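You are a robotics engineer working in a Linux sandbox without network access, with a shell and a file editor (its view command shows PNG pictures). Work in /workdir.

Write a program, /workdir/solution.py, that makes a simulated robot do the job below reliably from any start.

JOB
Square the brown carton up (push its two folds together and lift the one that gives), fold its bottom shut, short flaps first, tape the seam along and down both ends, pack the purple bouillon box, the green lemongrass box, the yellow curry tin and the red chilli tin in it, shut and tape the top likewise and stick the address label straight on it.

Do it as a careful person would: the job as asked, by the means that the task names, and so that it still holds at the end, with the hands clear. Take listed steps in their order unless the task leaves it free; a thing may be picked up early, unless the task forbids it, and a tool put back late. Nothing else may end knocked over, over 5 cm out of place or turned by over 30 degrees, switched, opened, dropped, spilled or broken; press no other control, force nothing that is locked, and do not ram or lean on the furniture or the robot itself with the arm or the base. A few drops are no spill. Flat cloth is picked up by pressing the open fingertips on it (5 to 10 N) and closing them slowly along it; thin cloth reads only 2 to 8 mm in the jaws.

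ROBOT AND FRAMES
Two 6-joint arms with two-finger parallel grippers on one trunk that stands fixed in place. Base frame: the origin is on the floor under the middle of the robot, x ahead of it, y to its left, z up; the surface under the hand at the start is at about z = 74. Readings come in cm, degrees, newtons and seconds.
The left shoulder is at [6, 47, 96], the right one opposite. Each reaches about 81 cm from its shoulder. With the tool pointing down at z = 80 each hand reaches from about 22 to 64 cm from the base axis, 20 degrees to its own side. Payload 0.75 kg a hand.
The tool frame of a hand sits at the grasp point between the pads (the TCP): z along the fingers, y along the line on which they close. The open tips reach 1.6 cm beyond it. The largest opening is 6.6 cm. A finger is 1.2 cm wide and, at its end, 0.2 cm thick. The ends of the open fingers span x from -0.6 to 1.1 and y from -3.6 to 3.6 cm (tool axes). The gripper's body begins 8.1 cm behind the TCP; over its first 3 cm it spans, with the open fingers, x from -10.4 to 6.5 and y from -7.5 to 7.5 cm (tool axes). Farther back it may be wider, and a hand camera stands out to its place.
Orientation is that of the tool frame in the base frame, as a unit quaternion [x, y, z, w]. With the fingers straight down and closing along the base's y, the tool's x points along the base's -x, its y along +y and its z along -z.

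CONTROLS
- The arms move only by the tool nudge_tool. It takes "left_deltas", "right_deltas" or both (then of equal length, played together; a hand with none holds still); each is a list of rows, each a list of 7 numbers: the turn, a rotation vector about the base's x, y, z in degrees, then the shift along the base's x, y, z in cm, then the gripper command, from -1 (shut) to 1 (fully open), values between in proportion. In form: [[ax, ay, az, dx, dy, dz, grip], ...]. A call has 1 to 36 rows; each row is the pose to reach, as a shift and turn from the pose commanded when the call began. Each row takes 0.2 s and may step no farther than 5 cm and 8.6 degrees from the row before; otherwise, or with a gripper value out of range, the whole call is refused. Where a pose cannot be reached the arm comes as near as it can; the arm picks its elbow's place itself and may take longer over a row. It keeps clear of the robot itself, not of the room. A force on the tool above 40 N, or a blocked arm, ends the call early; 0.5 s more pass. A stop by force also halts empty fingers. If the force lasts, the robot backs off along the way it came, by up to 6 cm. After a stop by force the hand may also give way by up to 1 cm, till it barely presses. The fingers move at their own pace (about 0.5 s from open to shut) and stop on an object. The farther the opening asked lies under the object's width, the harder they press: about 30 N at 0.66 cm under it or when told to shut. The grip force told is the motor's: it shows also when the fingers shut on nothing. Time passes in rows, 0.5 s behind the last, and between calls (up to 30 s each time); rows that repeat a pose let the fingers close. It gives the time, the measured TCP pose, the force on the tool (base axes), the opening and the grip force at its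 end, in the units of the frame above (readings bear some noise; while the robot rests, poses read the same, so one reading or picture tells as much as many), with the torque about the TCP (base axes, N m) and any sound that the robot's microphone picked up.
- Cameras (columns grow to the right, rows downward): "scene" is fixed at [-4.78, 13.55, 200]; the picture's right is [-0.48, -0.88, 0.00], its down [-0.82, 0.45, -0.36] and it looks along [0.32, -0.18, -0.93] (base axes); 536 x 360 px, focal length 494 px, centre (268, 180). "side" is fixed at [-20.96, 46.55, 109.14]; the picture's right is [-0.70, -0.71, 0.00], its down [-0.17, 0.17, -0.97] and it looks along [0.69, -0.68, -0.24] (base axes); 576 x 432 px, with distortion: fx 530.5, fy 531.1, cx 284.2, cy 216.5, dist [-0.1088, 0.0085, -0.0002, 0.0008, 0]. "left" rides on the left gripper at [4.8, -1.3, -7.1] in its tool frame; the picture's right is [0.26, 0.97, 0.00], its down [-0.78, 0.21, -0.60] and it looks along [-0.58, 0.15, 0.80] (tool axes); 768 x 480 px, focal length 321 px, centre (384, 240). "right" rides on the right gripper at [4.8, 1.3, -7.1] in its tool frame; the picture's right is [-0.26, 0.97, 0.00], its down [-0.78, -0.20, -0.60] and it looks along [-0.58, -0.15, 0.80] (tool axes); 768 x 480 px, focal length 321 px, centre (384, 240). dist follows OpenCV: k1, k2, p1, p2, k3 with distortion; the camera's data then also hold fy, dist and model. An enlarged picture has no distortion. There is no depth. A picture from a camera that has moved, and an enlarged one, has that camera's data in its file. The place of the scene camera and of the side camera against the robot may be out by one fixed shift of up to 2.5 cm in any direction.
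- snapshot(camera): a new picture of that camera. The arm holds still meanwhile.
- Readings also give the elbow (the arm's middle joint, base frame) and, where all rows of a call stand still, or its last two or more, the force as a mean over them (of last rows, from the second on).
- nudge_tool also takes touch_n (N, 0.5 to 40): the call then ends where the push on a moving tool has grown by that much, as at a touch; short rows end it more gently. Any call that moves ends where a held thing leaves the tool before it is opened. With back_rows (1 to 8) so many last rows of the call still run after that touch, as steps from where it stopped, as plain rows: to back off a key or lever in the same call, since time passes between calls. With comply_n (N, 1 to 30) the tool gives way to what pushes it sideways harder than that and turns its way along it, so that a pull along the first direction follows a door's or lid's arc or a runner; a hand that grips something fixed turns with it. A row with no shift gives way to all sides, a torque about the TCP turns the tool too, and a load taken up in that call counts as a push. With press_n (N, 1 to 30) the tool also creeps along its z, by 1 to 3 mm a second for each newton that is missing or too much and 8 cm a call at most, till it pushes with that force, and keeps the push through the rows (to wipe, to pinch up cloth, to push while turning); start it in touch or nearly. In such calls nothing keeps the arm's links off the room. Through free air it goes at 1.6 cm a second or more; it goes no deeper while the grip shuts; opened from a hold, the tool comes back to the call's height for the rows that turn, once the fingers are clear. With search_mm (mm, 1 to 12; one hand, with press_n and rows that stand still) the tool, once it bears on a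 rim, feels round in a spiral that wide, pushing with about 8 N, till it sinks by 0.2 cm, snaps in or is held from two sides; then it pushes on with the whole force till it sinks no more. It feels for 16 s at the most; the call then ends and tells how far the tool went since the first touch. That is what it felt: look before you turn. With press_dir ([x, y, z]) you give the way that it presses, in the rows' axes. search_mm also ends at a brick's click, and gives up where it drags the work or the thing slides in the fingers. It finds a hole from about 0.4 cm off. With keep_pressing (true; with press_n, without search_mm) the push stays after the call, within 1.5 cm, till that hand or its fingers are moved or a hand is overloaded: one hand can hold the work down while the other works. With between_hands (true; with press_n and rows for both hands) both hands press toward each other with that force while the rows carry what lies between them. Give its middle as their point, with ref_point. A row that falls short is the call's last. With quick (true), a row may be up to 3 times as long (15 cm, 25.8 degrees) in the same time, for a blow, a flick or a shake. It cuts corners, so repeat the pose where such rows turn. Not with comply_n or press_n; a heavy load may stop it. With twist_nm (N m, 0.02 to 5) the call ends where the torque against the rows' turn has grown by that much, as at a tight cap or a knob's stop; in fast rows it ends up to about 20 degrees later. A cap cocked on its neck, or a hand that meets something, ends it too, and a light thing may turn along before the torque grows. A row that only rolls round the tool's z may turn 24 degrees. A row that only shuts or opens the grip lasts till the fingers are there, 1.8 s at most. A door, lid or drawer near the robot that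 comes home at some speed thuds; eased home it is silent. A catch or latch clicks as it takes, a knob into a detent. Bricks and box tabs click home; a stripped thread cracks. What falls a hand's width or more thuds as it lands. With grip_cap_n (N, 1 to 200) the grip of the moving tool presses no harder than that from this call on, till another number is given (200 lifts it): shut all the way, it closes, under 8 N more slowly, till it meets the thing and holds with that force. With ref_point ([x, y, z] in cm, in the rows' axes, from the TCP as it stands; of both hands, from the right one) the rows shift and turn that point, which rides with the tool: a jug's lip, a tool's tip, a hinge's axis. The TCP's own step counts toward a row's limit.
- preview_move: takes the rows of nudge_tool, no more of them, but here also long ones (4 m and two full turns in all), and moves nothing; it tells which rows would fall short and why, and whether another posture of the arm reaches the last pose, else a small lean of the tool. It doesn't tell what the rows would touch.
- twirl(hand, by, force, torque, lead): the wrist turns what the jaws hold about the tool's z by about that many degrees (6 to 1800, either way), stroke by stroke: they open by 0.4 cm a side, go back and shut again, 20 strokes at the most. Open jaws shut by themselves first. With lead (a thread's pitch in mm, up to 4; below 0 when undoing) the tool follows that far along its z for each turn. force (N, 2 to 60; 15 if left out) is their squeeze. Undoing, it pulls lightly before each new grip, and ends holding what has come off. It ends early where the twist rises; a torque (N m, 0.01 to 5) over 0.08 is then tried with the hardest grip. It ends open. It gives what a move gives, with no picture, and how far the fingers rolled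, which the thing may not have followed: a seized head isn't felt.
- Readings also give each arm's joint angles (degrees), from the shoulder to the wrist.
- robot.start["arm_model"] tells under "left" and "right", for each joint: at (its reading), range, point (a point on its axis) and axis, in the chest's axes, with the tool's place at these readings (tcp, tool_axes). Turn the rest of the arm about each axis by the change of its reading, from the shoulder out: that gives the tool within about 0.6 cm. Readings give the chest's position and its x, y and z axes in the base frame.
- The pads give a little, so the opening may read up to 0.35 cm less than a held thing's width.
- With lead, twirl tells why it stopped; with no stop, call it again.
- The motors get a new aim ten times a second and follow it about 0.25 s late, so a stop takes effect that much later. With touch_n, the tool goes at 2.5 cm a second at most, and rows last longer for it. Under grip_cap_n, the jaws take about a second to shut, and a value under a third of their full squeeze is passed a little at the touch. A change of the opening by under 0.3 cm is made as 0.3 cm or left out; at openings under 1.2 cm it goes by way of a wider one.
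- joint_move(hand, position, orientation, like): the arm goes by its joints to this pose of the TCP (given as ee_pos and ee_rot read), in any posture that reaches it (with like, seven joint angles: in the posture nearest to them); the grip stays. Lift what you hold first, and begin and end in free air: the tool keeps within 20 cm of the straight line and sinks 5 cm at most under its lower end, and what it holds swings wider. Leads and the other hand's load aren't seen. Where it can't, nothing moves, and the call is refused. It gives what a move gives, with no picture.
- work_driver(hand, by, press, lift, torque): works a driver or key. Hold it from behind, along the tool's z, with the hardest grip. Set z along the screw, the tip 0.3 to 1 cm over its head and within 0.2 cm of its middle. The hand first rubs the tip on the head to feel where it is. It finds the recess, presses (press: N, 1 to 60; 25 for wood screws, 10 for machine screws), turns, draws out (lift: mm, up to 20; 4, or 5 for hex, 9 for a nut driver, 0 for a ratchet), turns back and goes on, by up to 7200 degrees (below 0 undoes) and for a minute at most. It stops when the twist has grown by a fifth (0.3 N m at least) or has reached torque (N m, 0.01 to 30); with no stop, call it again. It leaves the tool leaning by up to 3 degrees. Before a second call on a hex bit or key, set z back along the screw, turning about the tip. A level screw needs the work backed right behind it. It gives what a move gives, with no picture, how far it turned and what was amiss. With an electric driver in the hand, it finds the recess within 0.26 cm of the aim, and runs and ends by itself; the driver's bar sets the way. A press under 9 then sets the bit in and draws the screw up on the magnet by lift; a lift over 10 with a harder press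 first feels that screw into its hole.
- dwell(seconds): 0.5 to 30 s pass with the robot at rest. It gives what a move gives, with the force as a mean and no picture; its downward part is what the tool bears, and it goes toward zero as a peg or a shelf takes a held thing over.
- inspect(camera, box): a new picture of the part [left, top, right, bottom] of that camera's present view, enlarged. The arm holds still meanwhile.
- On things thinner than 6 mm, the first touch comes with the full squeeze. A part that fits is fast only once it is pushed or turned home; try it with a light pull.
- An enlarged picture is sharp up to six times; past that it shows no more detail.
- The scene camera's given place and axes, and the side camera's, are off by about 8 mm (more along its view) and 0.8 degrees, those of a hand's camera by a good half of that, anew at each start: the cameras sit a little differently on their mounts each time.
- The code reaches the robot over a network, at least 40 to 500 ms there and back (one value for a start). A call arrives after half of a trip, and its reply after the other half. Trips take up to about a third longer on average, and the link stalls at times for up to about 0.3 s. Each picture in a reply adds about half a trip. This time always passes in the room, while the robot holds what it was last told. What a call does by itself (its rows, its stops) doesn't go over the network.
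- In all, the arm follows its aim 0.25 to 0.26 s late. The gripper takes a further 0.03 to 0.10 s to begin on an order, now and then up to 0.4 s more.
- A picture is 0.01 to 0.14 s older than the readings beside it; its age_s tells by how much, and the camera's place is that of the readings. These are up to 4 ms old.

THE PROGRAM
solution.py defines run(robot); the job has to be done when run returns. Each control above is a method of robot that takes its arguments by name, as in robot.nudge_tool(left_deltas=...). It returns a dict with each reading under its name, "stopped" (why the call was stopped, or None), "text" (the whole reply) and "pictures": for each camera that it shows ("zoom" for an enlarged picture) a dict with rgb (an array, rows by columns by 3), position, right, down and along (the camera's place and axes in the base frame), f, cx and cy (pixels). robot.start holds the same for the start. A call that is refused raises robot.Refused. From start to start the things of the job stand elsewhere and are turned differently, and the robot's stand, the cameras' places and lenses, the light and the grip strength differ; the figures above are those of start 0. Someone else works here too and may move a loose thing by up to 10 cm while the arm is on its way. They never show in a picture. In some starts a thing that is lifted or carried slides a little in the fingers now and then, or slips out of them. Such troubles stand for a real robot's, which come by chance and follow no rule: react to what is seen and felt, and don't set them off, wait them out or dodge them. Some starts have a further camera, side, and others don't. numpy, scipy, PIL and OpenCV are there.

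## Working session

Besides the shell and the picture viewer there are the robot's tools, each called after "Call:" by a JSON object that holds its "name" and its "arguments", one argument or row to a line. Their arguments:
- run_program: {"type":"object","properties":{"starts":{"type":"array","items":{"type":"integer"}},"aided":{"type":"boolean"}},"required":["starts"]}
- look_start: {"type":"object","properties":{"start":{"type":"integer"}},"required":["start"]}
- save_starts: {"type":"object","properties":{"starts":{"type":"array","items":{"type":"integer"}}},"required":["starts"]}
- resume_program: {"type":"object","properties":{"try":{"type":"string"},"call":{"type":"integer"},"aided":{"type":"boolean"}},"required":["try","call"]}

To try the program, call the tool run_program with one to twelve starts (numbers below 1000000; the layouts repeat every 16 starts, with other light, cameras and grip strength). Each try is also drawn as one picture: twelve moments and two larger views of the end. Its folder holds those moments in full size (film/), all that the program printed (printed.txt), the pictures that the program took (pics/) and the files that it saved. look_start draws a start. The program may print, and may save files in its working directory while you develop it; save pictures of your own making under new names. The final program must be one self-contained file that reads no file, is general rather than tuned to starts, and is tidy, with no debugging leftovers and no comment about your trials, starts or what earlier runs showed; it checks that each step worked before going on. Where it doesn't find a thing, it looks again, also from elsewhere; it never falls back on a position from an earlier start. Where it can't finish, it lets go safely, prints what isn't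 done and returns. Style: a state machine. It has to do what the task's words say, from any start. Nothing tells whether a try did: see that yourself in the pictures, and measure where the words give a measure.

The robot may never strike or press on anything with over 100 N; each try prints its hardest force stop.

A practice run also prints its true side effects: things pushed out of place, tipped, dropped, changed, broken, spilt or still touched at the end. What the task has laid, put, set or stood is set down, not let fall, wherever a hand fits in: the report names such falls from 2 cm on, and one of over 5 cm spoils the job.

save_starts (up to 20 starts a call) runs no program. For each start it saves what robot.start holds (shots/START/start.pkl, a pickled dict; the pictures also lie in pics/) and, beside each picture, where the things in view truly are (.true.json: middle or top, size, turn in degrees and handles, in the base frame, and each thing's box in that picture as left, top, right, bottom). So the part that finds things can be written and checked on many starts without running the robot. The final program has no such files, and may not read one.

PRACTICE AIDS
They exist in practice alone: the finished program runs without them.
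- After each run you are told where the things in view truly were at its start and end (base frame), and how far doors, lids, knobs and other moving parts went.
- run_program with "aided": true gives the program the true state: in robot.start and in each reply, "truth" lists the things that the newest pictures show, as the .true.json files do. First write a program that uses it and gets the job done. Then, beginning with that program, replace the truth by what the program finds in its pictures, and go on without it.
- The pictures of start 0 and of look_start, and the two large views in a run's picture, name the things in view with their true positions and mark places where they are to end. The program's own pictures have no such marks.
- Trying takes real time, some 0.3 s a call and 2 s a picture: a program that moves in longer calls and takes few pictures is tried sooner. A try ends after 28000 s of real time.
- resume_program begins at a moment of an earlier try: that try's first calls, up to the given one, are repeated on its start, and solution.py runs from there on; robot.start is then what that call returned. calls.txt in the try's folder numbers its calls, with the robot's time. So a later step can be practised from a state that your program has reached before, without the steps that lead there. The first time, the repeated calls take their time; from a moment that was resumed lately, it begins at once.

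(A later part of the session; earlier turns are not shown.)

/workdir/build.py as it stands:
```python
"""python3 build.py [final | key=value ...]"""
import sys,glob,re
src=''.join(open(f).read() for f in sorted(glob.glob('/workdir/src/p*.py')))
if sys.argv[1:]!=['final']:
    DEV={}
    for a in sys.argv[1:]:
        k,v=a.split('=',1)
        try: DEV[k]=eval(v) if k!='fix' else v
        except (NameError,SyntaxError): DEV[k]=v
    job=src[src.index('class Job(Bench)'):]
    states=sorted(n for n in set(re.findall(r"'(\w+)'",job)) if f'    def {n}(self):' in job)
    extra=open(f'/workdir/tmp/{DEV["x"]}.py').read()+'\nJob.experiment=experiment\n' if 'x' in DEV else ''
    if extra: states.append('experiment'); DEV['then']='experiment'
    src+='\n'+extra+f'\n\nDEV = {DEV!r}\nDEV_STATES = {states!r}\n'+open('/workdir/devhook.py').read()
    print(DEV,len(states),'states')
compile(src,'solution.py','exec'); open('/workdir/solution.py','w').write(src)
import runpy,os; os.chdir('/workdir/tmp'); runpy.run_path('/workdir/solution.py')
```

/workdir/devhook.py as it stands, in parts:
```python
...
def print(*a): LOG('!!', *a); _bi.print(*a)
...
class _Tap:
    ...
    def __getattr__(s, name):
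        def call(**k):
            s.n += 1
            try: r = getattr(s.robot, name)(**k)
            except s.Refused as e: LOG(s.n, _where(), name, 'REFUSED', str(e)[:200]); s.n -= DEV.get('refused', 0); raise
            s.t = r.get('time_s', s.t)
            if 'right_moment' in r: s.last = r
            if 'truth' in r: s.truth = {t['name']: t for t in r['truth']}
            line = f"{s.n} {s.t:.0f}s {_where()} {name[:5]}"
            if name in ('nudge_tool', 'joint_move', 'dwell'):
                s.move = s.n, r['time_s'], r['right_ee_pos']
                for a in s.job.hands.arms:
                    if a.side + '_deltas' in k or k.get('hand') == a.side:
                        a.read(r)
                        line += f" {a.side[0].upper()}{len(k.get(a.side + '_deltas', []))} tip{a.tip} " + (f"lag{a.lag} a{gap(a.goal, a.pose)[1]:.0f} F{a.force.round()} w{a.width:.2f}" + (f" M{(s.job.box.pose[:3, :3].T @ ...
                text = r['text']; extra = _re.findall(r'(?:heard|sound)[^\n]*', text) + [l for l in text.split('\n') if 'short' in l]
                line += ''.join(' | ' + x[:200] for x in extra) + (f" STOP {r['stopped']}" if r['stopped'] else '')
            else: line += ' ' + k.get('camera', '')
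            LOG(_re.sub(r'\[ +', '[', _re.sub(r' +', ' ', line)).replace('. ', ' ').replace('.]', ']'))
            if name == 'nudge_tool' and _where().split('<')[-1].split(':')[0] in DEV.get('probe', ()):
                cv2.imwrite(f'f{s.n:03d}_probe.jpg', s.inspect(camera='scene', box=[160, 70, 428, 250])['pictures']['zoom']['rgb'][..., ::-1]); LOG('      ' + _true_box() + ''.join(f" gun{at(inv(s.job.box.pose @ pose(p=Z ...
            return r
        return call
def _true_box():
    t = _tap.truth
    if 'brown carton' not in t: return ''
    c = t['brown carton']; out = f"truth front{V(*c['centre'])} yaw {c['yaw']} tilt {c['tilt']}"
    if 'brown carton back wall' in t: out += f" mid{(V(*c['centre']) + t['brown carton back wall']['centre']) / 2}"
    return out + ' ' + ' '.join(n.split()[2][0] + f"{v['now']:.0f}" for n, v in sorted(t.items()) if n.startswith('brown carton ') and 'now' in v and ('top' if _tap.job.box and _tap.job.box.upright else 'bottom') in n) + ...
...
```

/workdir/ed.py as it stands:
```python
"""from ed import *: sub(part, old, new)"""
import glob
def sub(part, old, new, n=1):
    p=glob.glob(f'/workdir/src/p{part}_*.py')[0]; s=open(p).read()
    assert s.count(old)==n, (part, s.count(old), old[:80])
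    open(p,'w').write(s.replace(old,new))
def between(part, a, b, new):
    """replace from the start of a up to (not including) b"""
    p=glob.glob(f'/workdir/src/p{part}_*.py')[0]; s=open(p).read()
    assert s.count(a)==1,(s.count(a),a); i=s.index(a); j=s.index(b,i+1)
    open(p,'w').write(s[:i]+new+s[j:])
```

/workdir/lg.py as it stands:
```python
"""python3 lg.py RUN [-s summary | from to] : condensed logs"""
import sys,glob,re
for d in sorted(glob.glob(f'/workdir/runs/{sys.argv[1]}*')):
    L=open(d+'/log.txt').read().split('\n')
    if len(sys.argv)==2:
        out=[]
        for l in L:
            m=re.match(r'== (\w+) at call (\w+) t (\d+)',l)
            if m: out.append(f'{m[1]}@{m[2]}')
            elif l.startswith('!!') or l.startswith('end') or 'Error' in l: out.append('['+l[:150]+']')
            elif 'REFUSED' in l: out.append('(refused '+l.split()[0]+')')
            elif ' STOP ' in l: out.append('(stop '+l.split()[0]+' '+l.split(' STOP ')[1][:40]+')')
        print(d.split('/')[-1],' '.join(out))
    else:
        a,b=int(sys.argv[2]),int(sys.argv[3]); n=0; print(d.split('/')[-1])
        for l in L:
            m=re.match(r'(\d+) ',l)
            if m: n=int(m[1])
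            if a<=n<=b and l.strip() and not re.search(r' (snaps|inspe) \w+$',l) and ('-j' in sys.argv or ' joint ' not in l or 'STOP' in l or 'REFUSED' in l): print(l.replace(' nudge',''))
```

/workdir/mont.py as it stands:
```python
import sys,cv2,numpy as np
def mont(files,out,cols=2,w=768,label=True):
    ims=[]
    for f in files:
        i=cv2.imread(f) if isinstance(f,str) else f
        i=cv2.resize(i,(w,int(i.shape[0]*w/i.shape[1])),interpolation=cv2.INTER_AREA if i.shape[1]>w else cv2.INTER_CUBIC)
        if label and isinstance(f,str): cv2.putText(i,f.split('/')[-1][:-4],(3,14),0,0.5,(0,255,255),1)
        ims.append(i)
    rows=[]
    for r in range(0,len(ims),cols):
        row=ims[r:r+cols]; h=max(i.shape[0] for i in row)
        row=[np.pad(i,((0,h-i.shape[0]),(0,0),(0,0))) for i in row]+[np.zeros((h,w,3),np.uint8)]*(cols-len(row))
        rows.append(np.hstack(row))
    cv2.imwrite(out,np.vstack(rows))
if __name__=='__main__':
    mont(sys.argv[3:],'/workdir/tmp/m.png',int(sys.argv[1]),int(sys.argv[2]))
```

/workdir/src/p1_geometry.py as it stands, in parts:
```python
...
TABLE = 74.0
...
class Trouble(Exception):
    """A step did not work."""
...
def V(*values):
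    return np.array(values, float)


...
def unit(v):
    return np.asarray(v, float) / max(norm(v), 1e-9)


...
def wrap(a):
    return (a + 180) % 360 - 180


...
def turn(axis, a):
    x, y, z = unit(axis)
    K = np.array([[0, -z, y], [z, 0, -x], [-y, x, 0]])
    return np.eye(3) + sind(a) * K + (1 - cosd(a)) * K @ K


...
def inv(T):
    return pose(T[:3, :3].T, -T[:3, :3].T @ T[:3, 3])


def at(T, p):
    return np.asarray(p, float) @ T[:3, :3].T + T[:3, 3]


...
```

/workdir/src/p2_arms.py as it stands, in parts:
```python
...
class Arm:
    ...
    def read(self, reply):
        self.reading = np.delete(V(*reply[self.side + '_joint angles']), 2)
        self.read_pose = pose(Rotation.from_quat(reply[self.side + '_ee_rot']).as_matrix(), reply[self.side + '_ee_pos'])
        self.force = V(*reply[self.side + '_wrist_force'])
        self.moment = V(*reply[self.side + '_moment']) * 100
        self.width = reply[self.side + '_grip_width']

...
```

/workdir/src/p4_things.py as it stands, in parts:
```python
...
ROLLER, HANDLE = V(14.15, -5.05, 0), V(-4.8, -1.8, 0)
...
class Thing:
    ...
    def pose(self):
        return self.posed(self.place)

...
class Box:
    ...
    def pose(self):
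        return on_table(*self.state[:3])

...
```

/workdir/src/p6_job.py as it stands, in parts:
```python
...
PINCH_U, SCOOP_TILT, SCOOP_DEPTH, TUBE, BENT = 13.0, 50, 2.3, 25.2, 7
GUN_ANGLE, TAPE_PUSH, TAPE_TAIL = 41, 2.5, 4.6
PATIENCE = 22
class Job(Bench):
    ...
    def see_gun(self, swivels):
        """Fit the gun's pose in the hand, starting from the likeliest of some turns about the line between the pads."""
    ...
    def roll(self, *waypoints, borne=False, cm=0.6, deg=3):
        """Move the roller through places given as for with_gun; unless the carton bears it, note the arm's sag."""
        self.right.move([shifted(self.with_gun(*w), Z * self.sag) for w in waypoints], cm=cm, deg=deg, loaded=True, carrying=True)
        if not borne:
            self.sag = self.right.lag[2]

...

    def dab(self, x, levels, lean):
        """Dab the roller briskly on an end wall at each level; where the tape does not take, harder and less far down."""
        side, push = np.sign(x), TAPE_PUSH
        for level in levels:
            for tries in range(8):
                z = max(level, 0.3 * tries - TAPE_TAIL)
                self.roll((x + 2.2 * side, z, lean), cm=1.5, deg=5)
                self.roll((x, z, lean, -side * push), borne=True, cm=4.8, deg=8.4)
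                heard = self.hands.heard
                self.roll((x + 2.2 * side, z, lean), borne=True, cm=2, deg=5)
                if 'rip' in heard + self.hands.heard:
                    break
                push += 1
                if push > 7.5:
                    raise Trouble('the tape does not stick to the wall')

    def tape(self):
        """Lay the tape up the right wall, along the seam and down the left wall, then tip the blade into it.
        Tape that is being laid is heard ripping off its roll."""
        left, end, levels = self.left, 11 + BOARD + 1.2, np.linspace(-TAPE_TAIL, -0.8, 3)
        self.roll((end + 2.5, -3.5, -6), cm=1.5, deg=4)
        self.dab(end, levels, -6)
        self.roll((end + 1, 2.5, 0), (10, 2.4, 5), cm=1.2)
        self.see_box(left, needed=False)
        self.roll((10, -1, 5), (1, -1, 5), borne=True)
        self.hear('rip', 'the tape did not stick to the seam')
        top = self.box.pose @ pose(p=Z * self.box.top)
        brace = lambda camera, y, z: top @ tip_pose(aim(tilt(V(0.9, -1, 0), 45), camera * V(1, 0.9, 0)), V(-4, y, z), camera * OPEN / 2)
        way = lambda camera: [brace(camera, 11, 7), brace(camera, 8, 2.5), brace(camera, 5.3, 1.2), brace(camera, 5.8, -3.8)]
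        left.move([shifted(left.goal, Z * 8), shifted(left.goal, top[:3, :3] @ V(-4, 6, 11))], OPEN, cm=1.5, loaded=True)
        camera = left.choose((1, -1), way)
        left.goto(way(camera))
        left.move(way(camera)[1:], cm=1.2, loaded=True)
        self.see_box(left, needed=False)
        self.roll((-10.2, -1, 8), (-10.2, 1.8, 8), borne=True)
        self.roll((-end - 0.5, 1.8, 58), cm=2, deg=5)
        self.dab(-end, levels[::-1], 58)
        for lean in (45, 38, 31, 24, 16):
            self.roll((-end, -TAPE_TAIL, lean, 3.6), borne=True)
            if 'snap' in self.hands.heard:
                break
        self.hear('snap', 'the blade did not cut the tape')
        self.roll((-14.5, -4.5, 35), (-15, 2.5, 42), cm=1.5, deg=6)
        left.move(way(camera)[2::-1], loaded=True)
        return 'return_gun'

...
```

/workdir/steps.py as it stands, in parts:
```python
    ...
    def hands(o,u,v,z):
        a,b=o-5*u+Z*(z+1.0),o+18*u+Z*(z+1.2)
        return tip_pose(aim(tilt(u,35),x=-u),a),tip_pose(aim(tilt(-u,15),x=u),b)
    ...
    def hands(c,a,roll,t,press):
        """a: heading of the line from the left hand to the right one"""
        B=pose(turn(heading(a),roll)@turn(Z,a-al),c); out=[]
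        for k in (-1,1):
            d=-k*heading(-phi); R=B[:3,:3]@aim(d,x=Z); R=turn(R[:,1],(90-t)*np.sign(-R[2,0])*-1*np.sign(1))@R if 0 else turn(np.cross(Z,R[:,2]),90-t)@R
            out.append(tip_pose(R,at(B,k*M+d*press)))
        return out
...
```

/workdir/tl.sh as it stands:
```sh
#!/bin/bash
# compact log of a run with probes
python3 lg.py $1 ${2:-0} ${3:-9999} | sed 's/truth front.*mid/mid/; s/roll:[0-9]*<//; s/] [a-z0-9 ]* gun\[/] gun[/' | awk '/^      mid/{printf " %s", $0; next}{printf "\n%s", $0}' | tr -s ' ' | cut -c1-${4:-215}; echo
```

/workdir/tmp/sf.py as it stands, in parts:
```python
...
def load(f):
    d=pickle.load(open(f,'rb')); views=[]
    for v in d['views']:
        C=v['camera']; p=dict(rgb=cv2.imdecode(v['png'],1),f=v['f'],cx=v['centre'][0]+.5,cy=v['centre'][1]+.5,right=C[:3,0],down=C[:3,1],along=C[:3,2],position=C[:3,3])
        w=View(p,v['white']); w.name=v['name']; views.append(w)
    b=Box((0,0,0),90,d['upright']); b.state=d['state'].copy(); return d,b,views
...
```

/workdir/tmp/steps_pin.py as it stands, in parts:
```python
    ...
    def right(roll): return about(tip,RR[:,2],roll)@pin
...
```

View /workdir/tmp/m.png

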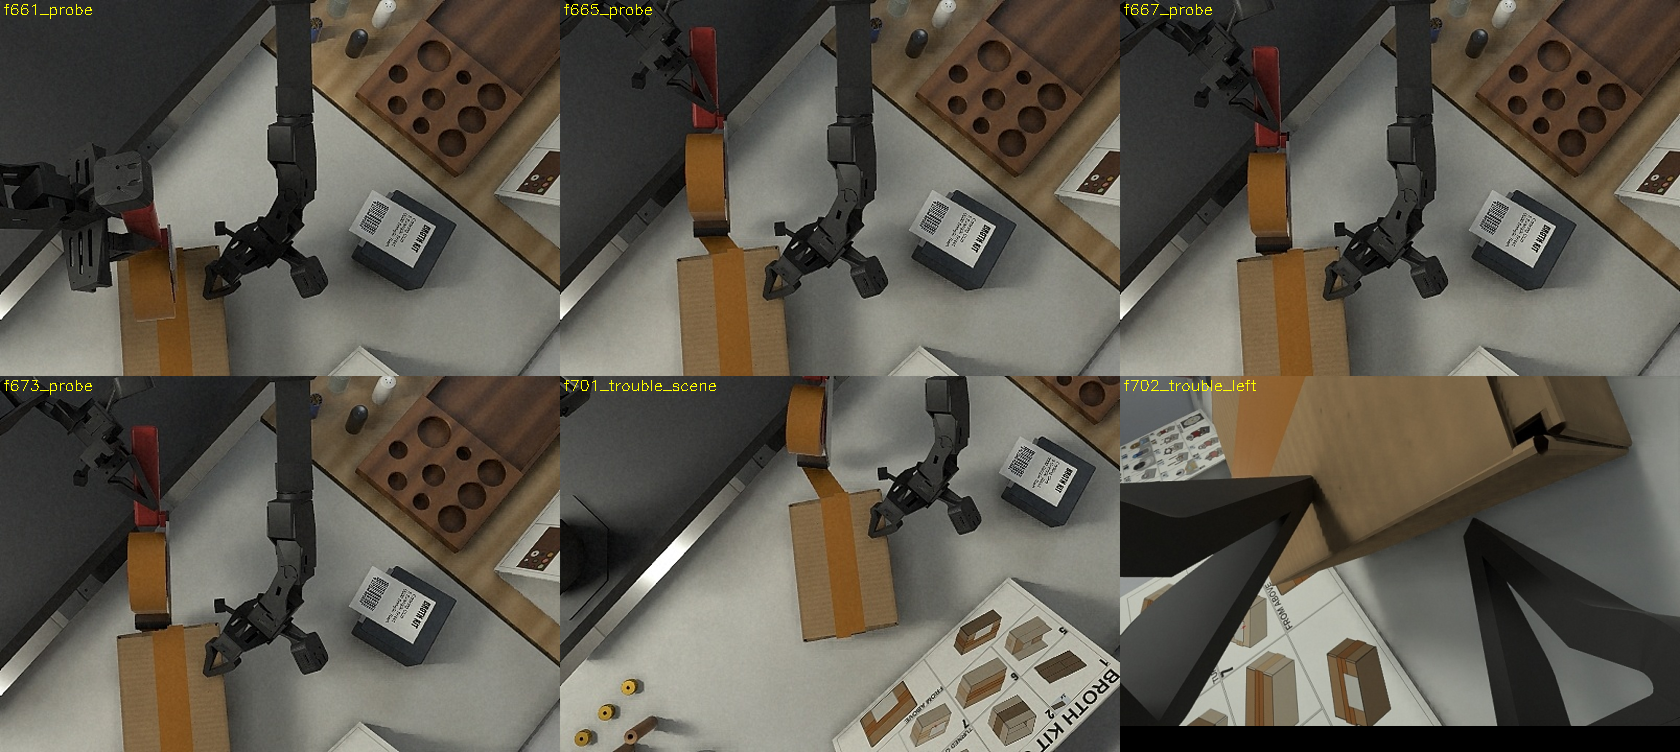

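```bash
cd /workdir && python3 - <<'EOF'
from ed import *
sub(6,'''        self.roll((-end - 0.5, 1.8, 58), cm=2, deg=5)
''','''        self.roll((-end - 2.2, 1.8, 58), cm=2, deg=5)
        self.see_gun([0])
''')
EOF
sed -n '/^class Fit/,/^def search/p' src/p3_vision.py
python3 build.py stop=stick_label troubles=0 "probe=('tape',)" src=105_start51 call=615 state=hang_gun "fix=job.box.known={0,1,2,3};job.box.flaps[:]=90"
```

```text
class Fit:
    """Fits the silhouette of model(x), a list of convex solids, to a colour in some views.

    spread holds the prior deviations, or the covariance, of x; reach is how far the rim is sought, in mm.
    share is the part of the visible rim that was found, count the number of its points."""

    def __init__(self, views, colour, model, start, spread, reach, tolerance=2.5):
        start, spread = np.array(start, float), np.asarray(spread, float)
        self.x, self.cov = start.copy(), spread if spread.ndim == 2 else np.diag(spread ** 2)
        self.share, self.count, prior = 0.0, 0, np.linalg.inv(self.cov)
        images = [(view, view.tint(colour), view.hidden(colour)) for view in views]
        reaches = [reach] + [int(max(5, reach * 0.62 ** k)) for k in range(int(np.log(max(reach, 5) / 5) / 0.478) + 3)]
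        for reach in reaches:
            variants = [np.array(model(self.x + d)) for d in np.vstack([0 * start, 0.01 * np.eye(len(start))])]
            parts = [p for p in (self.measure(*image, variants, reach) for image in images) if p]
            if not parts:
                self.share, self.count = 0.0, 0
                return
            J, found, good, hidden = map(np.concatenate, zip(*parts))
            step = np.zeros(len(start))
            for scale in (1.0, 0.6, 0.4, 0.3):
                weight = good / (1 + ((found - J @ step) / (scale * reach)) ** 2) ** 2 / max(2.0, reach / 3) ** 2
                self.cov = np.linalg.inv(J.T * weight @ J + prior)
                step = self.cov @ (J.T * weight @ found + prior @ (start - self.x))
            self.x += step
            hit = good & (np.abs(found - J @ step) < tolerance)
            self.count, self.share = int(hit.sum()), hit.sum() / max(1, (hit | ~hidden).sum())

    @staticmethod
    def measure(view, tint, dark, variants, reach):
        """Per rim point: its motion with each parameter and its distance to the edge (mm), and find_edges' flags."""
        rim = view.rim(view.local(variants[0]))
        if rim is None:
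            return None
        which, W, uv, normal, scale = rim
        stride = np.maximum(scale, 0.9)
        found, good, hidden = find_edges(tint, dark, uv, normal * stride[:, None], reach)
        across = np.array([np.sum(view.pixel(np.einsum('nk,nkj->nj', W, S[which])) * normal, 1) for S in variants])
        return ((across[1:] - across[0]) / 0.01 / scale).T, found * stride / scale, good, hidden


def search(view, colour, solids, level, region, yaws, around=None):
{'stop': 'stick_label', 'troubles': 0, 'probe': ('tape',), 'src': '105_start51', 'call': 615, 'state': 'hang_gun', 'fix': 'job.box.known={0,1,2,3};job.box.flaps[:]=90'} 19 states
```

Call:
{"name": "resume_program", "arguments": {
  "try": "105_start51",
  "call": 615,
  "aided": true
}}

```text
start 51: the program ran to its end; ended at 1262 s after 53 calls; force stops 0; side effects: kit carton back top is still touched; kit carton front top is still touched; kit gun is still touched; picture: runs/111_start51/film.png
truly, at the start (base frame, cm): brown carton middle [37.2, -6.6, 74.2], turned -88.0 degrees; purple bouillon box middle [46.4, 21.8, 75.6], turned 165.0 degrees; brown carton inside top [32.7, -6.7, 81.8], turned -88.0 degrees; green lemongrass box middle [31.7, 21.8, 75.7], turned -159.0 degrees; yellow curry tin middle [35.4, 10.9, 75.9], turned 41.0 degrees; red chilli tin middle [56.0, -1.8, 75.8], turned 156.0 degrees; address label middle [58.0, 18.8, 81.5], turned -80.0 degrees; blue toothpick holder middle [26.2, 38.5, 76.9], turned -90.0 degrees; black pepper shaker middle [33.4, 41.5, 76.8], turned -90.0 degrees; brown carton left bottom flap middle [28.6, -3.3, 74.8], turned to 0.0 degrees (shut 90.0, open 0.0); brown carton front bottom flap middle [28.3, -6.8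, 74.2], turned to 0.0 degrees (shut 90.0, open 0.0); brown carton back bottom flap middle [28.8, -21.8, 75.1], turned to 0.0 degrees (shut 90.0, open 0.0); label feeder middle [60.5, 19.2, 77.7], turned -80.0 degrees; brown carton left wall middle [37.1, -3.0, 74.8], turned to 2.0 degrees (shut 90.0, open 0.0); brown carton back wall middle [37.7, -21.5, 75.1], turned to 178.0 degrees (shut 90.0, open 0.0); small sherry glass middle [26.2, 45.5, 76.8], turned -90.0 degrees
truly, at the end (base frame, cm): brown carton middle [47.0, -8.6, 79.2], turned -43.0 degrees; address label middle [58.0, 18.8, 81.5], turned -80.0 degrees; brown carton left top flap middle [36.7, -9.2, 83.9], turned to 90.7 degrees (shut 90.0, open 0.0); brown carton front top flap middle [44.3, -11.4, 84.3], turned to 90.3 degrees (shut 90.0, open 0.0); brown carton back top flap middle [39.5, -17.4, 84.3], turned to 90.4 degrees (shut 90.0, open 0.0); brown carton left wall middle [33.8, -6.7, 79.2], turned to 87.4 degrees (shut 90.0, open 0.0); red tape gun middle [57.4, -28.5, 94.9], turned 111.0 degrees; brown carton back wall middle [36.9, -20.2, 79.2], turned to 92.6 degrees (shut 90.0, open 0.0); brown carton right top flap middle [47.2, -19.6, 83.7], turned to 92.9 degrees (shut 90.0, open 0.0); brown carton front bottom flap middle [44.3, -11.4, 74.2], turned to 90.0 degrees (shut 90.0, open 0.0); brown carton right wall middle [50.0, -22.1, 79.2], turned to 87.4 degrees (shut 90.0, open 0.0); leaflet middle [73.8, -19.8, 87.3], turned -97.0 degrees; label feeder middle [60.5, 19.2, 77.7], turned -80.0 degrees; steel drip dish middle [49.6, -58.5, 75.0], turned -90.0 degrees; wooden leg middle [36.1, -58.2, 78.0], turned -90.0 degrees
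truly, parts that move: brown carton left bottom flap turns from 90 (shut) to 0 (open) degrees: 0 at the start, 0 to 0 on the way, 0 at the end; brown carton front bottom flap turns from 90 (shut) to 0 (open) degrees: 0 at the start, 0 to 90 on the way, 90 at the end; brown carton back bottom flap turns from 90 (shut) to 0 (open) degrees: 0 at the start, 0 to 90 on the way, 90 at the end; brown carton left wall turns from 90 (shut) to 0 (open) degrees: 2 at the start, 2 to 87.4 on the way, 87.4 at the end; brown carton back wall turns from 90 (shut) to 0 (open) degrees: 178 at the start, 92.6 to 178 on the way, 92.6 at the end; brown carton left top flap turns from 90 (shut) to 0 (open) degrees: 90.7 at the start, 90.7 to 90.7 on the way, 90.7 at the end; brown carton front top flap turns from 90 (shut) to 0 (open) degrees: 90.4 at the start, 90.3 to 90.4 on the way, 90.3 at the end; brown carton back top flap turns from 90 (shut) to 0 (open) degrees: 90.4 at the start, 90.4 to 90.4 on the way, 90.4 at the end
tape the tape does not stick to the wall
```

```bash
cd /workdir && ./tl.sh 111_start51 0 9999 190 | grep -v '^ truth' | sed -n 3,60p; cd runs/111_start51; python3 ../../mont.py 3 560 $(ls f*probe.jpg | sed -n '3p;6p;12p') $(ls f*trouble*) 
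```

```text
resumed /workdir/runs/105_start51/job_1197.0_hang_gun.pkl [ 0. 0. -0.]
== hang_gun at call 615 t 0 cpu 0
616 1199s hang_gun:1692 R7 tip[57.6 -26.8 104.2] lag[0.2 -0 0.9] a1 F[-9 -2 -6] w2.19
 fit 618_001 tape share 0.54 n 121 x[0.8 -0.7 0.9 -1.7 -2.8 0.5] sd 0.11 roll [59.4 -30.1 95.8] roller [55.2 -26. 85.3] | gun [58.0, -29.1, 99.8] -4.0 t92
619 1203s hang_gun:1701 R5 tip[57 -26.4 105.4] lag[0.2 0 0.8] a1 F[3 1 -8] w2.19
 fit 621_002 tape share 0.51 n 114 x[-0.1 -0.1 -0. 1.4 0.7 2.3] sd 0.12 roll [58.6 -30.3 97.2] roller [54.4 -26.5 86.5] | gun [57.4, -28.8, 101.2] -55.0 t89
== tape at call 619 t 1203 cpu 1
622 1207s tape:1754 R5 tip[57.6 -27 99.6] lag[0.2 0.1 0.8] a1 F[0 0 -1] w2.19 M[1 -4 -3]
624 1209s tape:1755 R2 tip[57.3 -26.8 98.4] lag[0.3 0.1 0.9] a2 F[1 -0 -1] w2.19 M[-19 12 12]
626 1212s tape:1755 R2 tip[55.8 -25.6 98.9] lag[-0.3 1.3 0.5] a2 F[13 0 -4] w2.19 M[-9 -52 11]
628 1214s tape:1755 R3 tip[57.4 -26.9 98.5] lag[0.2 0.2 0.9] a1 F[-9 -1 -6] w2.19 M[17 -2 -8]
630 1216s tape:1755 R2 tip[57.3 -26.9 98.7] lag[0.2 0.2 1 ] a2 F[2 0 -8] w2.19 M[22 3 -11]
632 1219s tape:1755 R2 tip[55.5 -25.4 99.3] lag[-0.3 1.5 0.6] a2 F[11 -0 -6] w2.21 M[3 -68 -2] | heard: rip
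634 1221s tape:1755 R3 tip[57.3 -27 99 ] lag[0.2 0.3 0.9] a1 F[-9 -2 -5] w2.19 M[15 0 -13]
636 1224s tape:1755 R3 tip[57.3 -27 100.6] lag[0.2 0.3 0.9] a1 F[3 0 -8] w2.19 M[16 -6 -8]
638 1226s tape:1755 R2 tip[55.6 -25.3 100.8] lag[-0.3 1.3 0.6] a3 F[14 0 -3] w2.21 M[-16 -64 21]
640 1229s tape:1755 R3 tip[57.3 -26.9 100.4] lag[0.2 0.2 0.9] a1 F[-6 -1 -4] w2.19 M[-6 26 8]
642 1231s tape:1755 R2 tip[57.4 -26.9 100.4] lag[0.2 0.2 0.9] a1 F[-5 -2 -4] w2.19 M[-5 25 10]
644 1233s tape:1755 R2 tip[55.4 -24.9 100.9] lag[-0.4 1.4 0.5] a3 F[13 2 -4] w2.27 M[-2 -88 -4]
646 1236s tape:1755 R4 tip[57.3 -26.9 100.5] lag[0.2 0.2 0.8] a1 F[-10 -2 -6] w2.19 M[20 5 -15]
648 1238s tape:1755 R2 tip[57.3 -26.9 100.6] lag[0.2 0.2 0.8] a1 F[-7 -1 -5] w2.19 M[24 4 -12]
650 1240s tape:1755 R2 tip[55.3 -24.7 100.5] lag[-0.5 1.6 0.7] a3 F[15 -1 -4] w2.30 M[-6 -65 19]
652 1243s tape:1755 R4 tip[57.2 -26.8 100.3] lag[0.3 0.1 0.9] a2 F[-9 -2 -6] w2.19 M[1 17 2]
654 1245s tape:1755 R2 tip[57.3 -26.8 100.3] lag[0.3 0.1 0.9] a2 F[-8 -0 -4] w2.19 M[-1 14 1]
656 1248s tape:1755 R3 tip[55.5 -24.5 100.8] lag[-0.9 1.7 0.6] a3 F[14 -0 -6] w2.32 M[11 -100 -9]
658 1251s tape:1755 R4 tip[57.3 -27 100.4] lag[0.2 0.3 1 ] a2 F[-8 -1 -6] w2.19 M[-7 25 7]
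660 1253s tape:1755 R2 tip[57.4 -27 100.4] lag[0.1 0.2 0.9] a2 F[-8 -1 -6] w2.19 M[-2 23 7]
662 1255s tape:1755 R3 tip[55.4 -24.6 100.8] lag[-1 2.2 0.6] a4 F[17 -1 -5] w2.35 M[-5 -131 2]
664 1258s tape:1755 R4 tip[57.3 -26.9 100.5] lag[0.3 0.2 0.9] a2 F[-9 -1 -6] w2.19 M[13 5 -4]
 tape:1755 dab:1748 mid[ 42. -14.4 79.2] b90 f90 l91 r93 sq87
!! tape the tape does not stick to the wall
stopped
end t 1258 cpu 1
```

View /workdir/tmp/m.png

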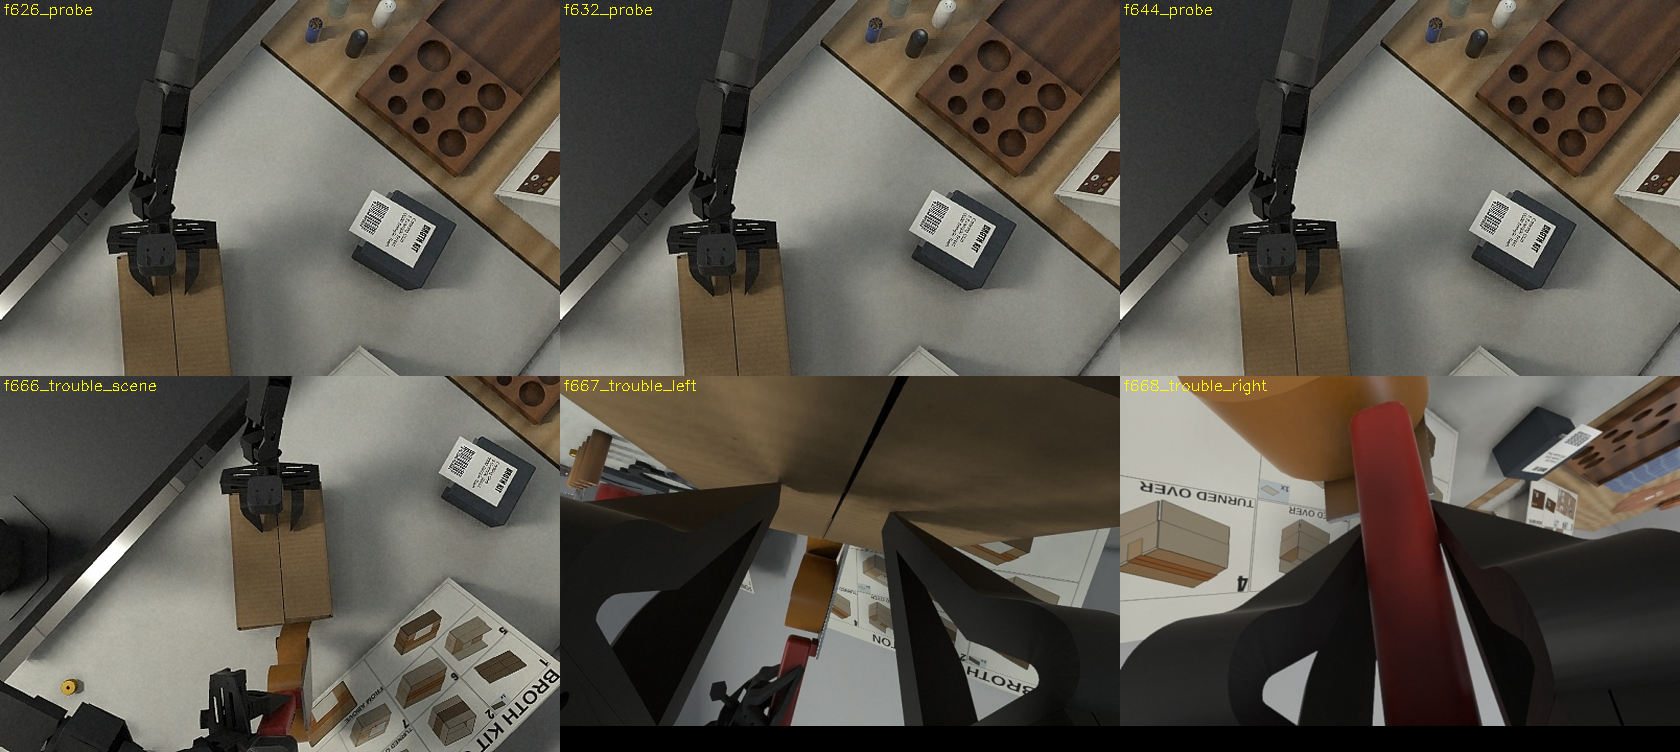

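```bash
cd /workdir && PYTHONPATH=.:$PYTHONPATH python3 - <<'EOF'
import pickle,glob
p=sorted(glob.glob('runs/110_start51/box_*.pkl'))[-1]
d=pickle.load(open(p,'rb'))
for n,v in d['truth'].items():
    if 'gun' in n or 'tape' in n: print(n,v)
print(list(d['truth']))
EOF
cd runs/111_start51; python3 ../../mont.py 2 800 f618_001_0.jpg f618_001_1.jpg f621_002_0.jpg f621_002_1.jpg
```

```text
red tape gun {'name': 'red tape gun', 'centre': [45.2, -18.0, 100.3], 'size': [30.7, 12.5, 5.8], 'yaw': -42.0, 'tilt': 90, 'foot_top_z': [84.3, 116.3], 'handles': [[43.1, -16.1, 109.4]]}
['brown carton', 'address label', 'brown carton front top flap', 'brown carton left top flap', 'red tape gun', 'brown carton left wall', 'brown carton front bottom flap', 'brown carton left bottom flap', 'brown carton back top flap', 'brown carton right top flap', 'brown carton back bottom flap', 'brown carton back wall', 'brown carton right wall', 'label feeder', 'leaflet']
```

View /workdir/tmp/m.png

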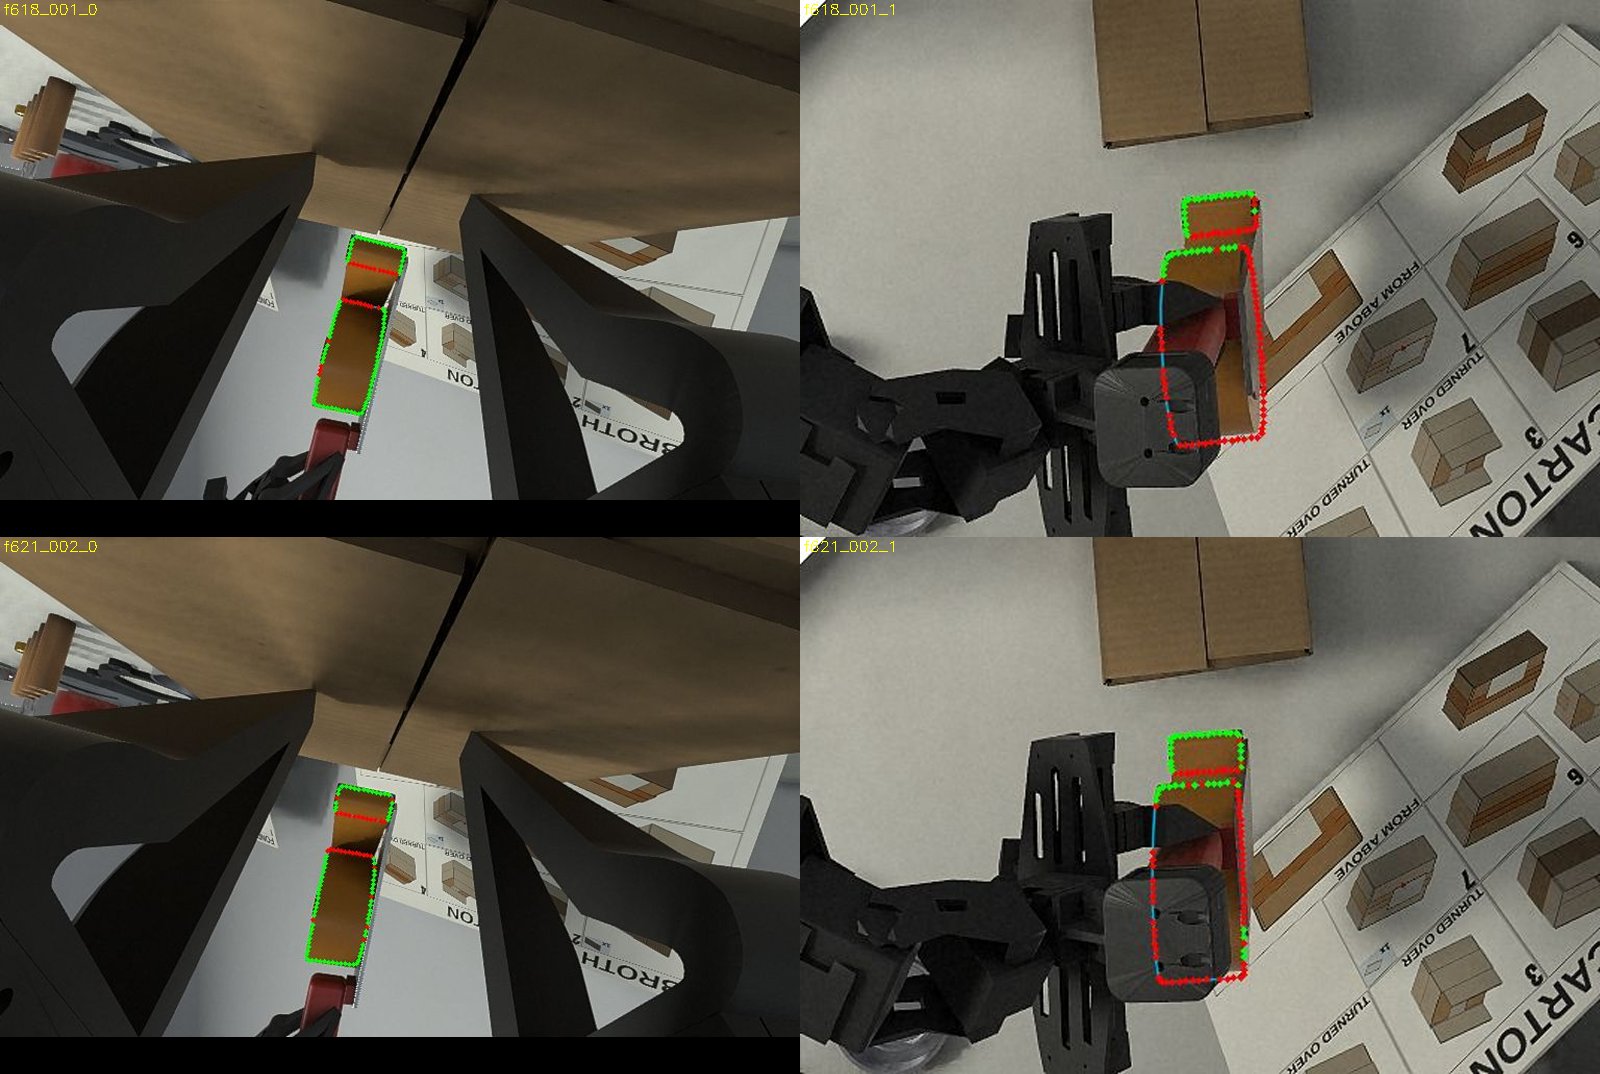

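```bash
cd /workdir && python3 - <<'EOF'
from ed import *
between(6,'    def dab(self','    def tape(self):','''    def dab(self, x, levels, lean):
        """Dab the roller briskly on an end wall at each level; where the tape does not take, harder and less far down."""
        side, push, raised = np.sign(x), TAPE_PUSH, 0.0
        for level in levels:
            while True:
                self.roll((x + 2.2 * side, level + raised, lean), cm=1.5, deg=5)
                self.roll((x, level + raised, lean, -side * push), borne=True, cm=4.8, deg=8.4)
                heard = self.hands.heard
                self.roll((x + 2.2 * side, level + raised, lean), borne=True, cm=2, deg=5)
                if 'rip' in heard + self.hands.heard:
                    break
                push, raised = push + 1, min(raised + 0.2 * (level == min(levels)), 0.6)
                if push > 7.5:
                    raise Trouble('the tape does not stick to the wall')

''')
sub(6,"np.linspace(-TAPE_TAIL, -0.8, 3)","[-TAPE_TAIL, -1.6]")
sub(6,"TAPE_TAIL = 41, 2.5, 4.6","TAPE_TAIL = 41, 3, 4.5")
s=open('devhook.py').read()
s=s.replace('''f" gun{at(inv(s.job.box.pose @ pose(p=Z * s.job.box.top)), v['centre'])}"''','''_roller(v)''')
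s=s.replace('''def _true_box():''','''def _roller(v):
    j, t = _tap.job, _tap.truth; B = j.box.pose @ pose(p=Z * j.box.top)
    out = f" read{at(inv(B), at(j.right.pose @ inv(j.gun_grip), ROLLER))}"
    if 'brown carton' in t and 'brown carton back wall' in t:
        a, b = V(*t['brown carton']['centre']), V(*t['brown carton back wall']['centre']); m = (a + b) / 2
        yaw = t['brown carton']['yaw']; yaw += 180 * (abs(wrap(yaw - j.box.state[2])) > 90)
        _tap.B = pose(turn(Z, yaw), V(m[0], m[1], TABLE + j.box.top))
    if getattr(_tap, '__dict__').get('B') is not None and v.get('handles'):
        c, h = at(inv(_tap.B), v['centre']), at(inv(_tap.B), v['handles'][0]); d = unit(c - h); n = unit(np.cross(d, np.cross(-Y, d)))
        x = turn(n, -np.degrees(np.arctan2(1.8, 9.35))) @ d
        out += f" true{c + x * ROLLER[0] + np.cross(n, x) * ROLLER[1]}"
    return out
def _true_box():''')
open('devhook.py','w').write(s)
EOF
sed -i 's/ gun\\\[\/\] gun\[\// read\\[\/] read[\//' tl.sh; cat tl.sh
python3 build.py stop=stick_label troubles=0 "probe=('tape',)" src=105_start51 call=615 state=hang_gun "fix=job.box.known={0,1,2,3};job.box.flaps[:]=90"
```

```text
#!/bin/bash
# compact log of a run with probes
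python3 lg.py $1 ${2:-0} ${3:-9999} | sed 's/truth front.*mid/mid/; s/roll:[0-9]*<//; s/] [a-z0-9 ]* read\[/] read[/' | awk '/^      mid/{printf " %s", $0; next}{printf "\n%s", $0}' | tr -s ' ' | cut -c1-${4:-215}; echo
{'stop': 'stick_label', 'troubles': 0, 'probe': ('tape',), 'src': '105_start51', 'call': 615, 'state': 'hang_gun', 'fix': 'job.box.known={0,1,2,3};job.box.flaps[:]=90'} 19 states
```

Call:
{"name": "resume_program", "arguments": {
  "try": "105_start51",
  "call": 615,
  "aided": true
}}

```text
start 51: the program ran to its end; ended at 1272 s after 48 calls; force stops 0; side effects: kit carton front top is still touched; kit gun is still touched; picture: runs/112_start51/film.png
truly, at the start (base frame, cm): brown carton middle [37.2, -6.6, 74.2], turned -88.0 degrees; purple bouillon box middle [46.4, 21.8, 75.6], turned 165.0 degrees; brown carton inside top [32.7, -6.7, 81.8], turned -88.0 degrees; green lemongrass box middle [31.7, 21.8, 75.7], turned -159.0 degrees; yellow curry tin middle [35.4, 10.9, 75.9], turned 41.0 degrees; red chilli tin middle [56.0, -1.8, 75.8], turned 156.0 degrees; address label middle [58.0, 18.8, 81.5], turned -80.0 degrees; blue toothpick holder middle [26.2, 38.5, 76.9], turned -90.0 degrees; black pepper shaker middle [33.4, 41.5, 76.8], turned -90.0 degrees; brown carton left bottom flap middle [28.6, -3.3, 74.8], turned to 0.0 degrees (shut 90.0, open 0.0); brown carton front bottom flap middle [28.3, -6.8, 74.2], turned to 0.0 degrees (shut 90.0, open 0.0); brown carton back bottom flap middle [28.8, -21.8, 75.1], turned to 0.0 degrees (shut 90.0, open 0.0); label feeder middle [60.5, 19.2, 77.7], turned -80.0 degrees; brown carton left wall middle [37.1, -3.0, 74.8], turned to 2.0 degrees (shut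 90.0, open 0.0); brown carton back wall middle [37.7, -21.5, 75.1], turned to 178.0 degrees (shut 90.0, open 0.0); small sherry glass middle [26.2, 45.5, 76.8], turned -90.0 degrees
truly, at the end (base frame, cm): brown carton middle [47.7, -9.3, 79.2], turned -44.0 degrees; address label middle [58.0, 18.8, 81.5], turned -80.0 degrees; brown carton front top flap middle [45.0, -12.1, 84.3], turned to 90.4 degrees (shut 90.0, open 0.0); brown carton left top flap middle [37.4, -9.9, 83.8], turned to 91.3 degrees (shut 90.0, open 0.0); red tape gun middle [23.9, 1.0, 96.8], turned -49.0 degrees; brown carton left wall middle [34.5, -7.4, 79.2], turned to 87.5 degrees (shut 90.0, open 0.0); brown carton front bottom flap middle [45.0, -12.1, 74.2], turned to 90.0 degrees (shut 90.0, open 0.0); brown carton left bottom flap middle [37.4, -9.9, 74.5], turned to 89.7 degrees (shut 90.0, open 0.0); brown carton back top flap middle [40.2, -18.1, 84.3], turned to 90.3 degrees (shut 90.0, open 0.0); brown carton right top flap middle [47.8, -20.3, 83.7], turned to 93.0 degrees (shut 90.0, open 0.0); brown carton back wall middle [37.5, -20.9, 79.2], turned to 92.5 degrees (shut 90.0, open 0.0); brown carton right wall middle [50.7, -22.8, 79.2], turned to 87.5 degrees (shut 90.0, open 0.0); label feeder middle [60.5, 19.2, 77.7], turned -80.0 degrees; leaflet middle [73.8, -19.8, 87.3], turned -97.0 degrees; blue toothpick holder middle [26.2, 38.5, 76.9], turned -90.0 degrees; black pepper shaker middle [33.4, 41.5, 76.8], turned -90.0 degrees
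truly, parts that move: brown carton left bottom flap turns from 90 (shut) to 0 (open) degrees: 0 at the start, 0 to 89.7 on the way, 89.7 at the end; brown carton front bottom flap turns from 90 (shut) to 0 (open) degrees: 0 at the start, 0 to 90 on the way, 90 at the end; brown carton back bottom flap turns from 90 (shut) to 0 (open) degrees: 0 at the start, 0 to 90 on the way, 90 at the end; brown carton left wall turns from 90 (shut) to 0 (open) degrees: 2 at the start, 2 to 87.5 on the way, 87.5 at the end; brown carton back wall turns from 90 (shut) to 0 (open) degrees: 178 at the start, 92.5 to 178 on the way, 92.5 at the end; brown carton left top flap turns from 90 (shut) to 0 (open) degrees: 90.7 at the start, 90.7 to 91.3 on the way, 91.3 at the end; brown carton front top flap turns from 90 (shut) to 0 (open) degrees: 90.4 at the start, 90.3 to 90.4 on the way, 90.4 at the end; brown carton back top flap turns from 90 (shut) to 0 (open) degrees: 90.4 at the start, 90.3 to 90.4 on the way, 90.3 at the end
tape cannot see how the gun hangs
```

```bash
cd /workdir && ./tl.sh 112_start51 0 9999 215 | sed -n 9,60p; cd runs/112_start51; python3 ../../mont.py 2 800 $(ls f*_00[5-6]_*.jpg) $(ls f*probe.jpg | tail -1)
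```

```text
== tape at call 619 t 1203 cpu 1
622 1207s tape:1753 R6 tip[57.5 -27.1 99.3] lag[0.3 0.1 0.8] a1 F[0 0 -0] w2.19 M[-15 12 11]
 truth front[47.4 -8.9 79.2] yaw -43.0 tilt 90 b90 f90 l91 r93 sq87 read[14.6 -0.8 -3.8]
624 1210s tape:1754 R2 tip[57.3 -26.7 98.8] lag[0.3 -0 0.7] a1 F[7 1 -2] w2.19 M[-16 12 10]
 truth front[47.4 -8.9 79.2] yaw -43.0 tilt 90 b90 f90 l91 r93 sq87 read[14.2 -0.6 -4.3]
626 1212s tape:1754 R2 tip[55.8 -25.6 98.8] lag[-0.4 1.4 0.5] a2 F[12 -0 -4] w2.19 M[-12 -57 16]
 truth front[47.4 -8.9 79.2] yaw -43.0 tilt 90 b90 f90 l91 r93 sq87 read[12. -0.7 -4.2]
628 1215s tape:1754 R3 tip[57.3 -27 98.5] lag[0.3 0.3 0.8] a1 F[-8 -2 -6] w2.19 M[3 20 8]
 truth front[47.4 -8.9 79.2] yaw -43.0 tilt 90 b90 f90 l91 r93 sq87 read[14.3 -0.8 -4.5]
630 1217s tape:1754 R2 tip[57.4 -27 98.8] lag[0.2 0.2 0.7] a1 F[-3 -1 -8] w2.19 M[22 -4 -10]
 truth front[47.4 -8.9 79.2] yaw -43.0 tilt 90 b90 f90 l91 r93 sq87 read[14.3 -0.7 -4.2]
632 1219s tape:1754 R2 tip[55.5 -25.3 99 ] lag[-0.3 1.5 0.5] a3 F[14 -0 -4] w2.24 M[-10 -66 18] | heard: rip
 truth front[47.3 -8.8 79.2] yaw -43.0 tilt 90 b90 f90 l91 r93 sq87 read[11.3 -0.8 -3.9]
634 1222s tape:1754 R3 tip[57.3 -27 98.6] lag[0.3 0.2 0.9] a1 F[-8 -2 -6] w2.19 M[3 -0 0]
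 truth front[47.3 -8.8 79.2] yaw -43.0 tilt 90 b90 f90 l91 r93 sq87 read[14.3 -0.8 -4.4]
636 1224s tape:1754 R3 tip[57.4 -27 101.6] lag[0.2 0.2 0.8] a1 F[3 1 -7] w2.19 M[26 4 -12]
 truth front[47.3 -8.8 79.2] yaw -43.0 tilt 90 b90 f90 l91 r93 sq87 read[14.4 -0.7 -1.4]
638 1226s tape:1754 R2 tip[55.6 -25.1 102 ] lag[-0.4 1.4 0.6] a3 F[14 0 -3] w2.24 M[-9 -75 13] | heard: rip
 truth front[47.2 -8.8 79.2] yaw -43.0 tilt 90 b90 f90 l91 r93 sq87 read[11.3 -0.5 -0.9]
640 1229s tape:1754 R3 tip[57.4 -26.9 101.6] lag[0.2 0.2 1 ] a1 F[-9 -1 -7] w2.19 M[18 -4 -13]
 truth front[47.2 -8.8 79.2] yaw -43.0 tilt 90 b90 f90 l91 r93 sq87 read[14.3 -0.7 -1.5]
642 1233s tape:1755 R11 tip[51.2 -21.2 106.3] lag[0.3 0 0.5] a1 F[10 4 -1] w2.19 M[-17 22 3]
 truth front[47.2 -8.8 79.2] yaw -43.0 tilt 90 b90 f90 l91 r93 sq87 read[ 9.6 -0.6 2.7]
 fit 645_003 card share 0.64 n 229 x[42.3 -14.8 -43.1 93.8 90. 90. 90. 90. 90. 90. 89.9 90. ] sd 0.10 mid[42.2 -14.7 79.2] b90 f90 l91 r93 sq87
646 1241s tape:1757 R23 tip[44.9 -15.5 104.9] lag[-0.1 0.5 -1.6] a2 F[4 2 7] w2.19 M[-7 7 3] | heard: rip, rip, rip, rip
 truth front[47.2 -8.8 79.2] yaw -43.0 tilt 90 b90 f90 l91 r93 sq87 read[1.6 0.4 1.2]
648 1246s tape:1762 L13 tip[39.7 -3.9 92.6] lag[0.1 0 -0.2] a0 F[4 -8 -2] w6.59
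 truth front[47.2 -8.8 79.2] yaw -43.0 tilt 90 b90 f90 l91 r93 sq87 read[1.6 0.4 1.2]
651 1253s tape:1765 L13 tip[43.7 -6.7 81.8] lag[-0.2 1.1 -3.2] a4 F[-12 15 24] w6.59
 truth front[47.6 -9.2 79.2] yaw -44.0 tilt 90 b90 f90 l91 r93 sq87 read[1.5 0.4 1.2]
 fit 654_004 card share 0.70 n 231 x[42.6 -15.3 -43.2 93.6 90. 90. 90. 90. 90. 90. 89.9 90. ] sd 0.03 mid[42.5 -15. 79.2] b90 f90 l91 r93 sq87
655 1262s tape:1767 R26 tip[35.8 -7.4 106 ] lag[0.3 0.3 -0 ] a1 F[1 -0 -8] w2.19 M[26 15 5] | heard: rip, rip, rip, rip
 truth front[47.6 -9.3 79.2] yaw -44.0 tilt 90 b90 f90 l91 r93 sq88 read[-10.4 -0.5 2.4]
657 1266s tape:1768 R12 tip[21.8 5.7 97.9] lag[0.4 0.1 1.3] a2 F[1 -11 -4] w2.19 M[-2 55 12]
 truth front[47.6 -9.3 79.2] yaw -44.0 tilt 90 b90 f90 l91 r93 sq88 read[-15. -0.6 1.1]
 fit 660_005 tape share 0.33 n 28 x[0.3 0.1 -0.2 0.1 3.5 0.4] sd 0.35 roll [26.6 -2.1 96.3] roller [30.2 -6.5 85.6] | gun [23.9, 1.0, 96.8] -49.0 t88
 tape:1769 see_gun:1720 mid[ 42.6 -15.1 79.2] b90 f90 l91 r93 sq88
!! tape cannot see how the gun hangs
stopped
end t 1266 cpu 2
```

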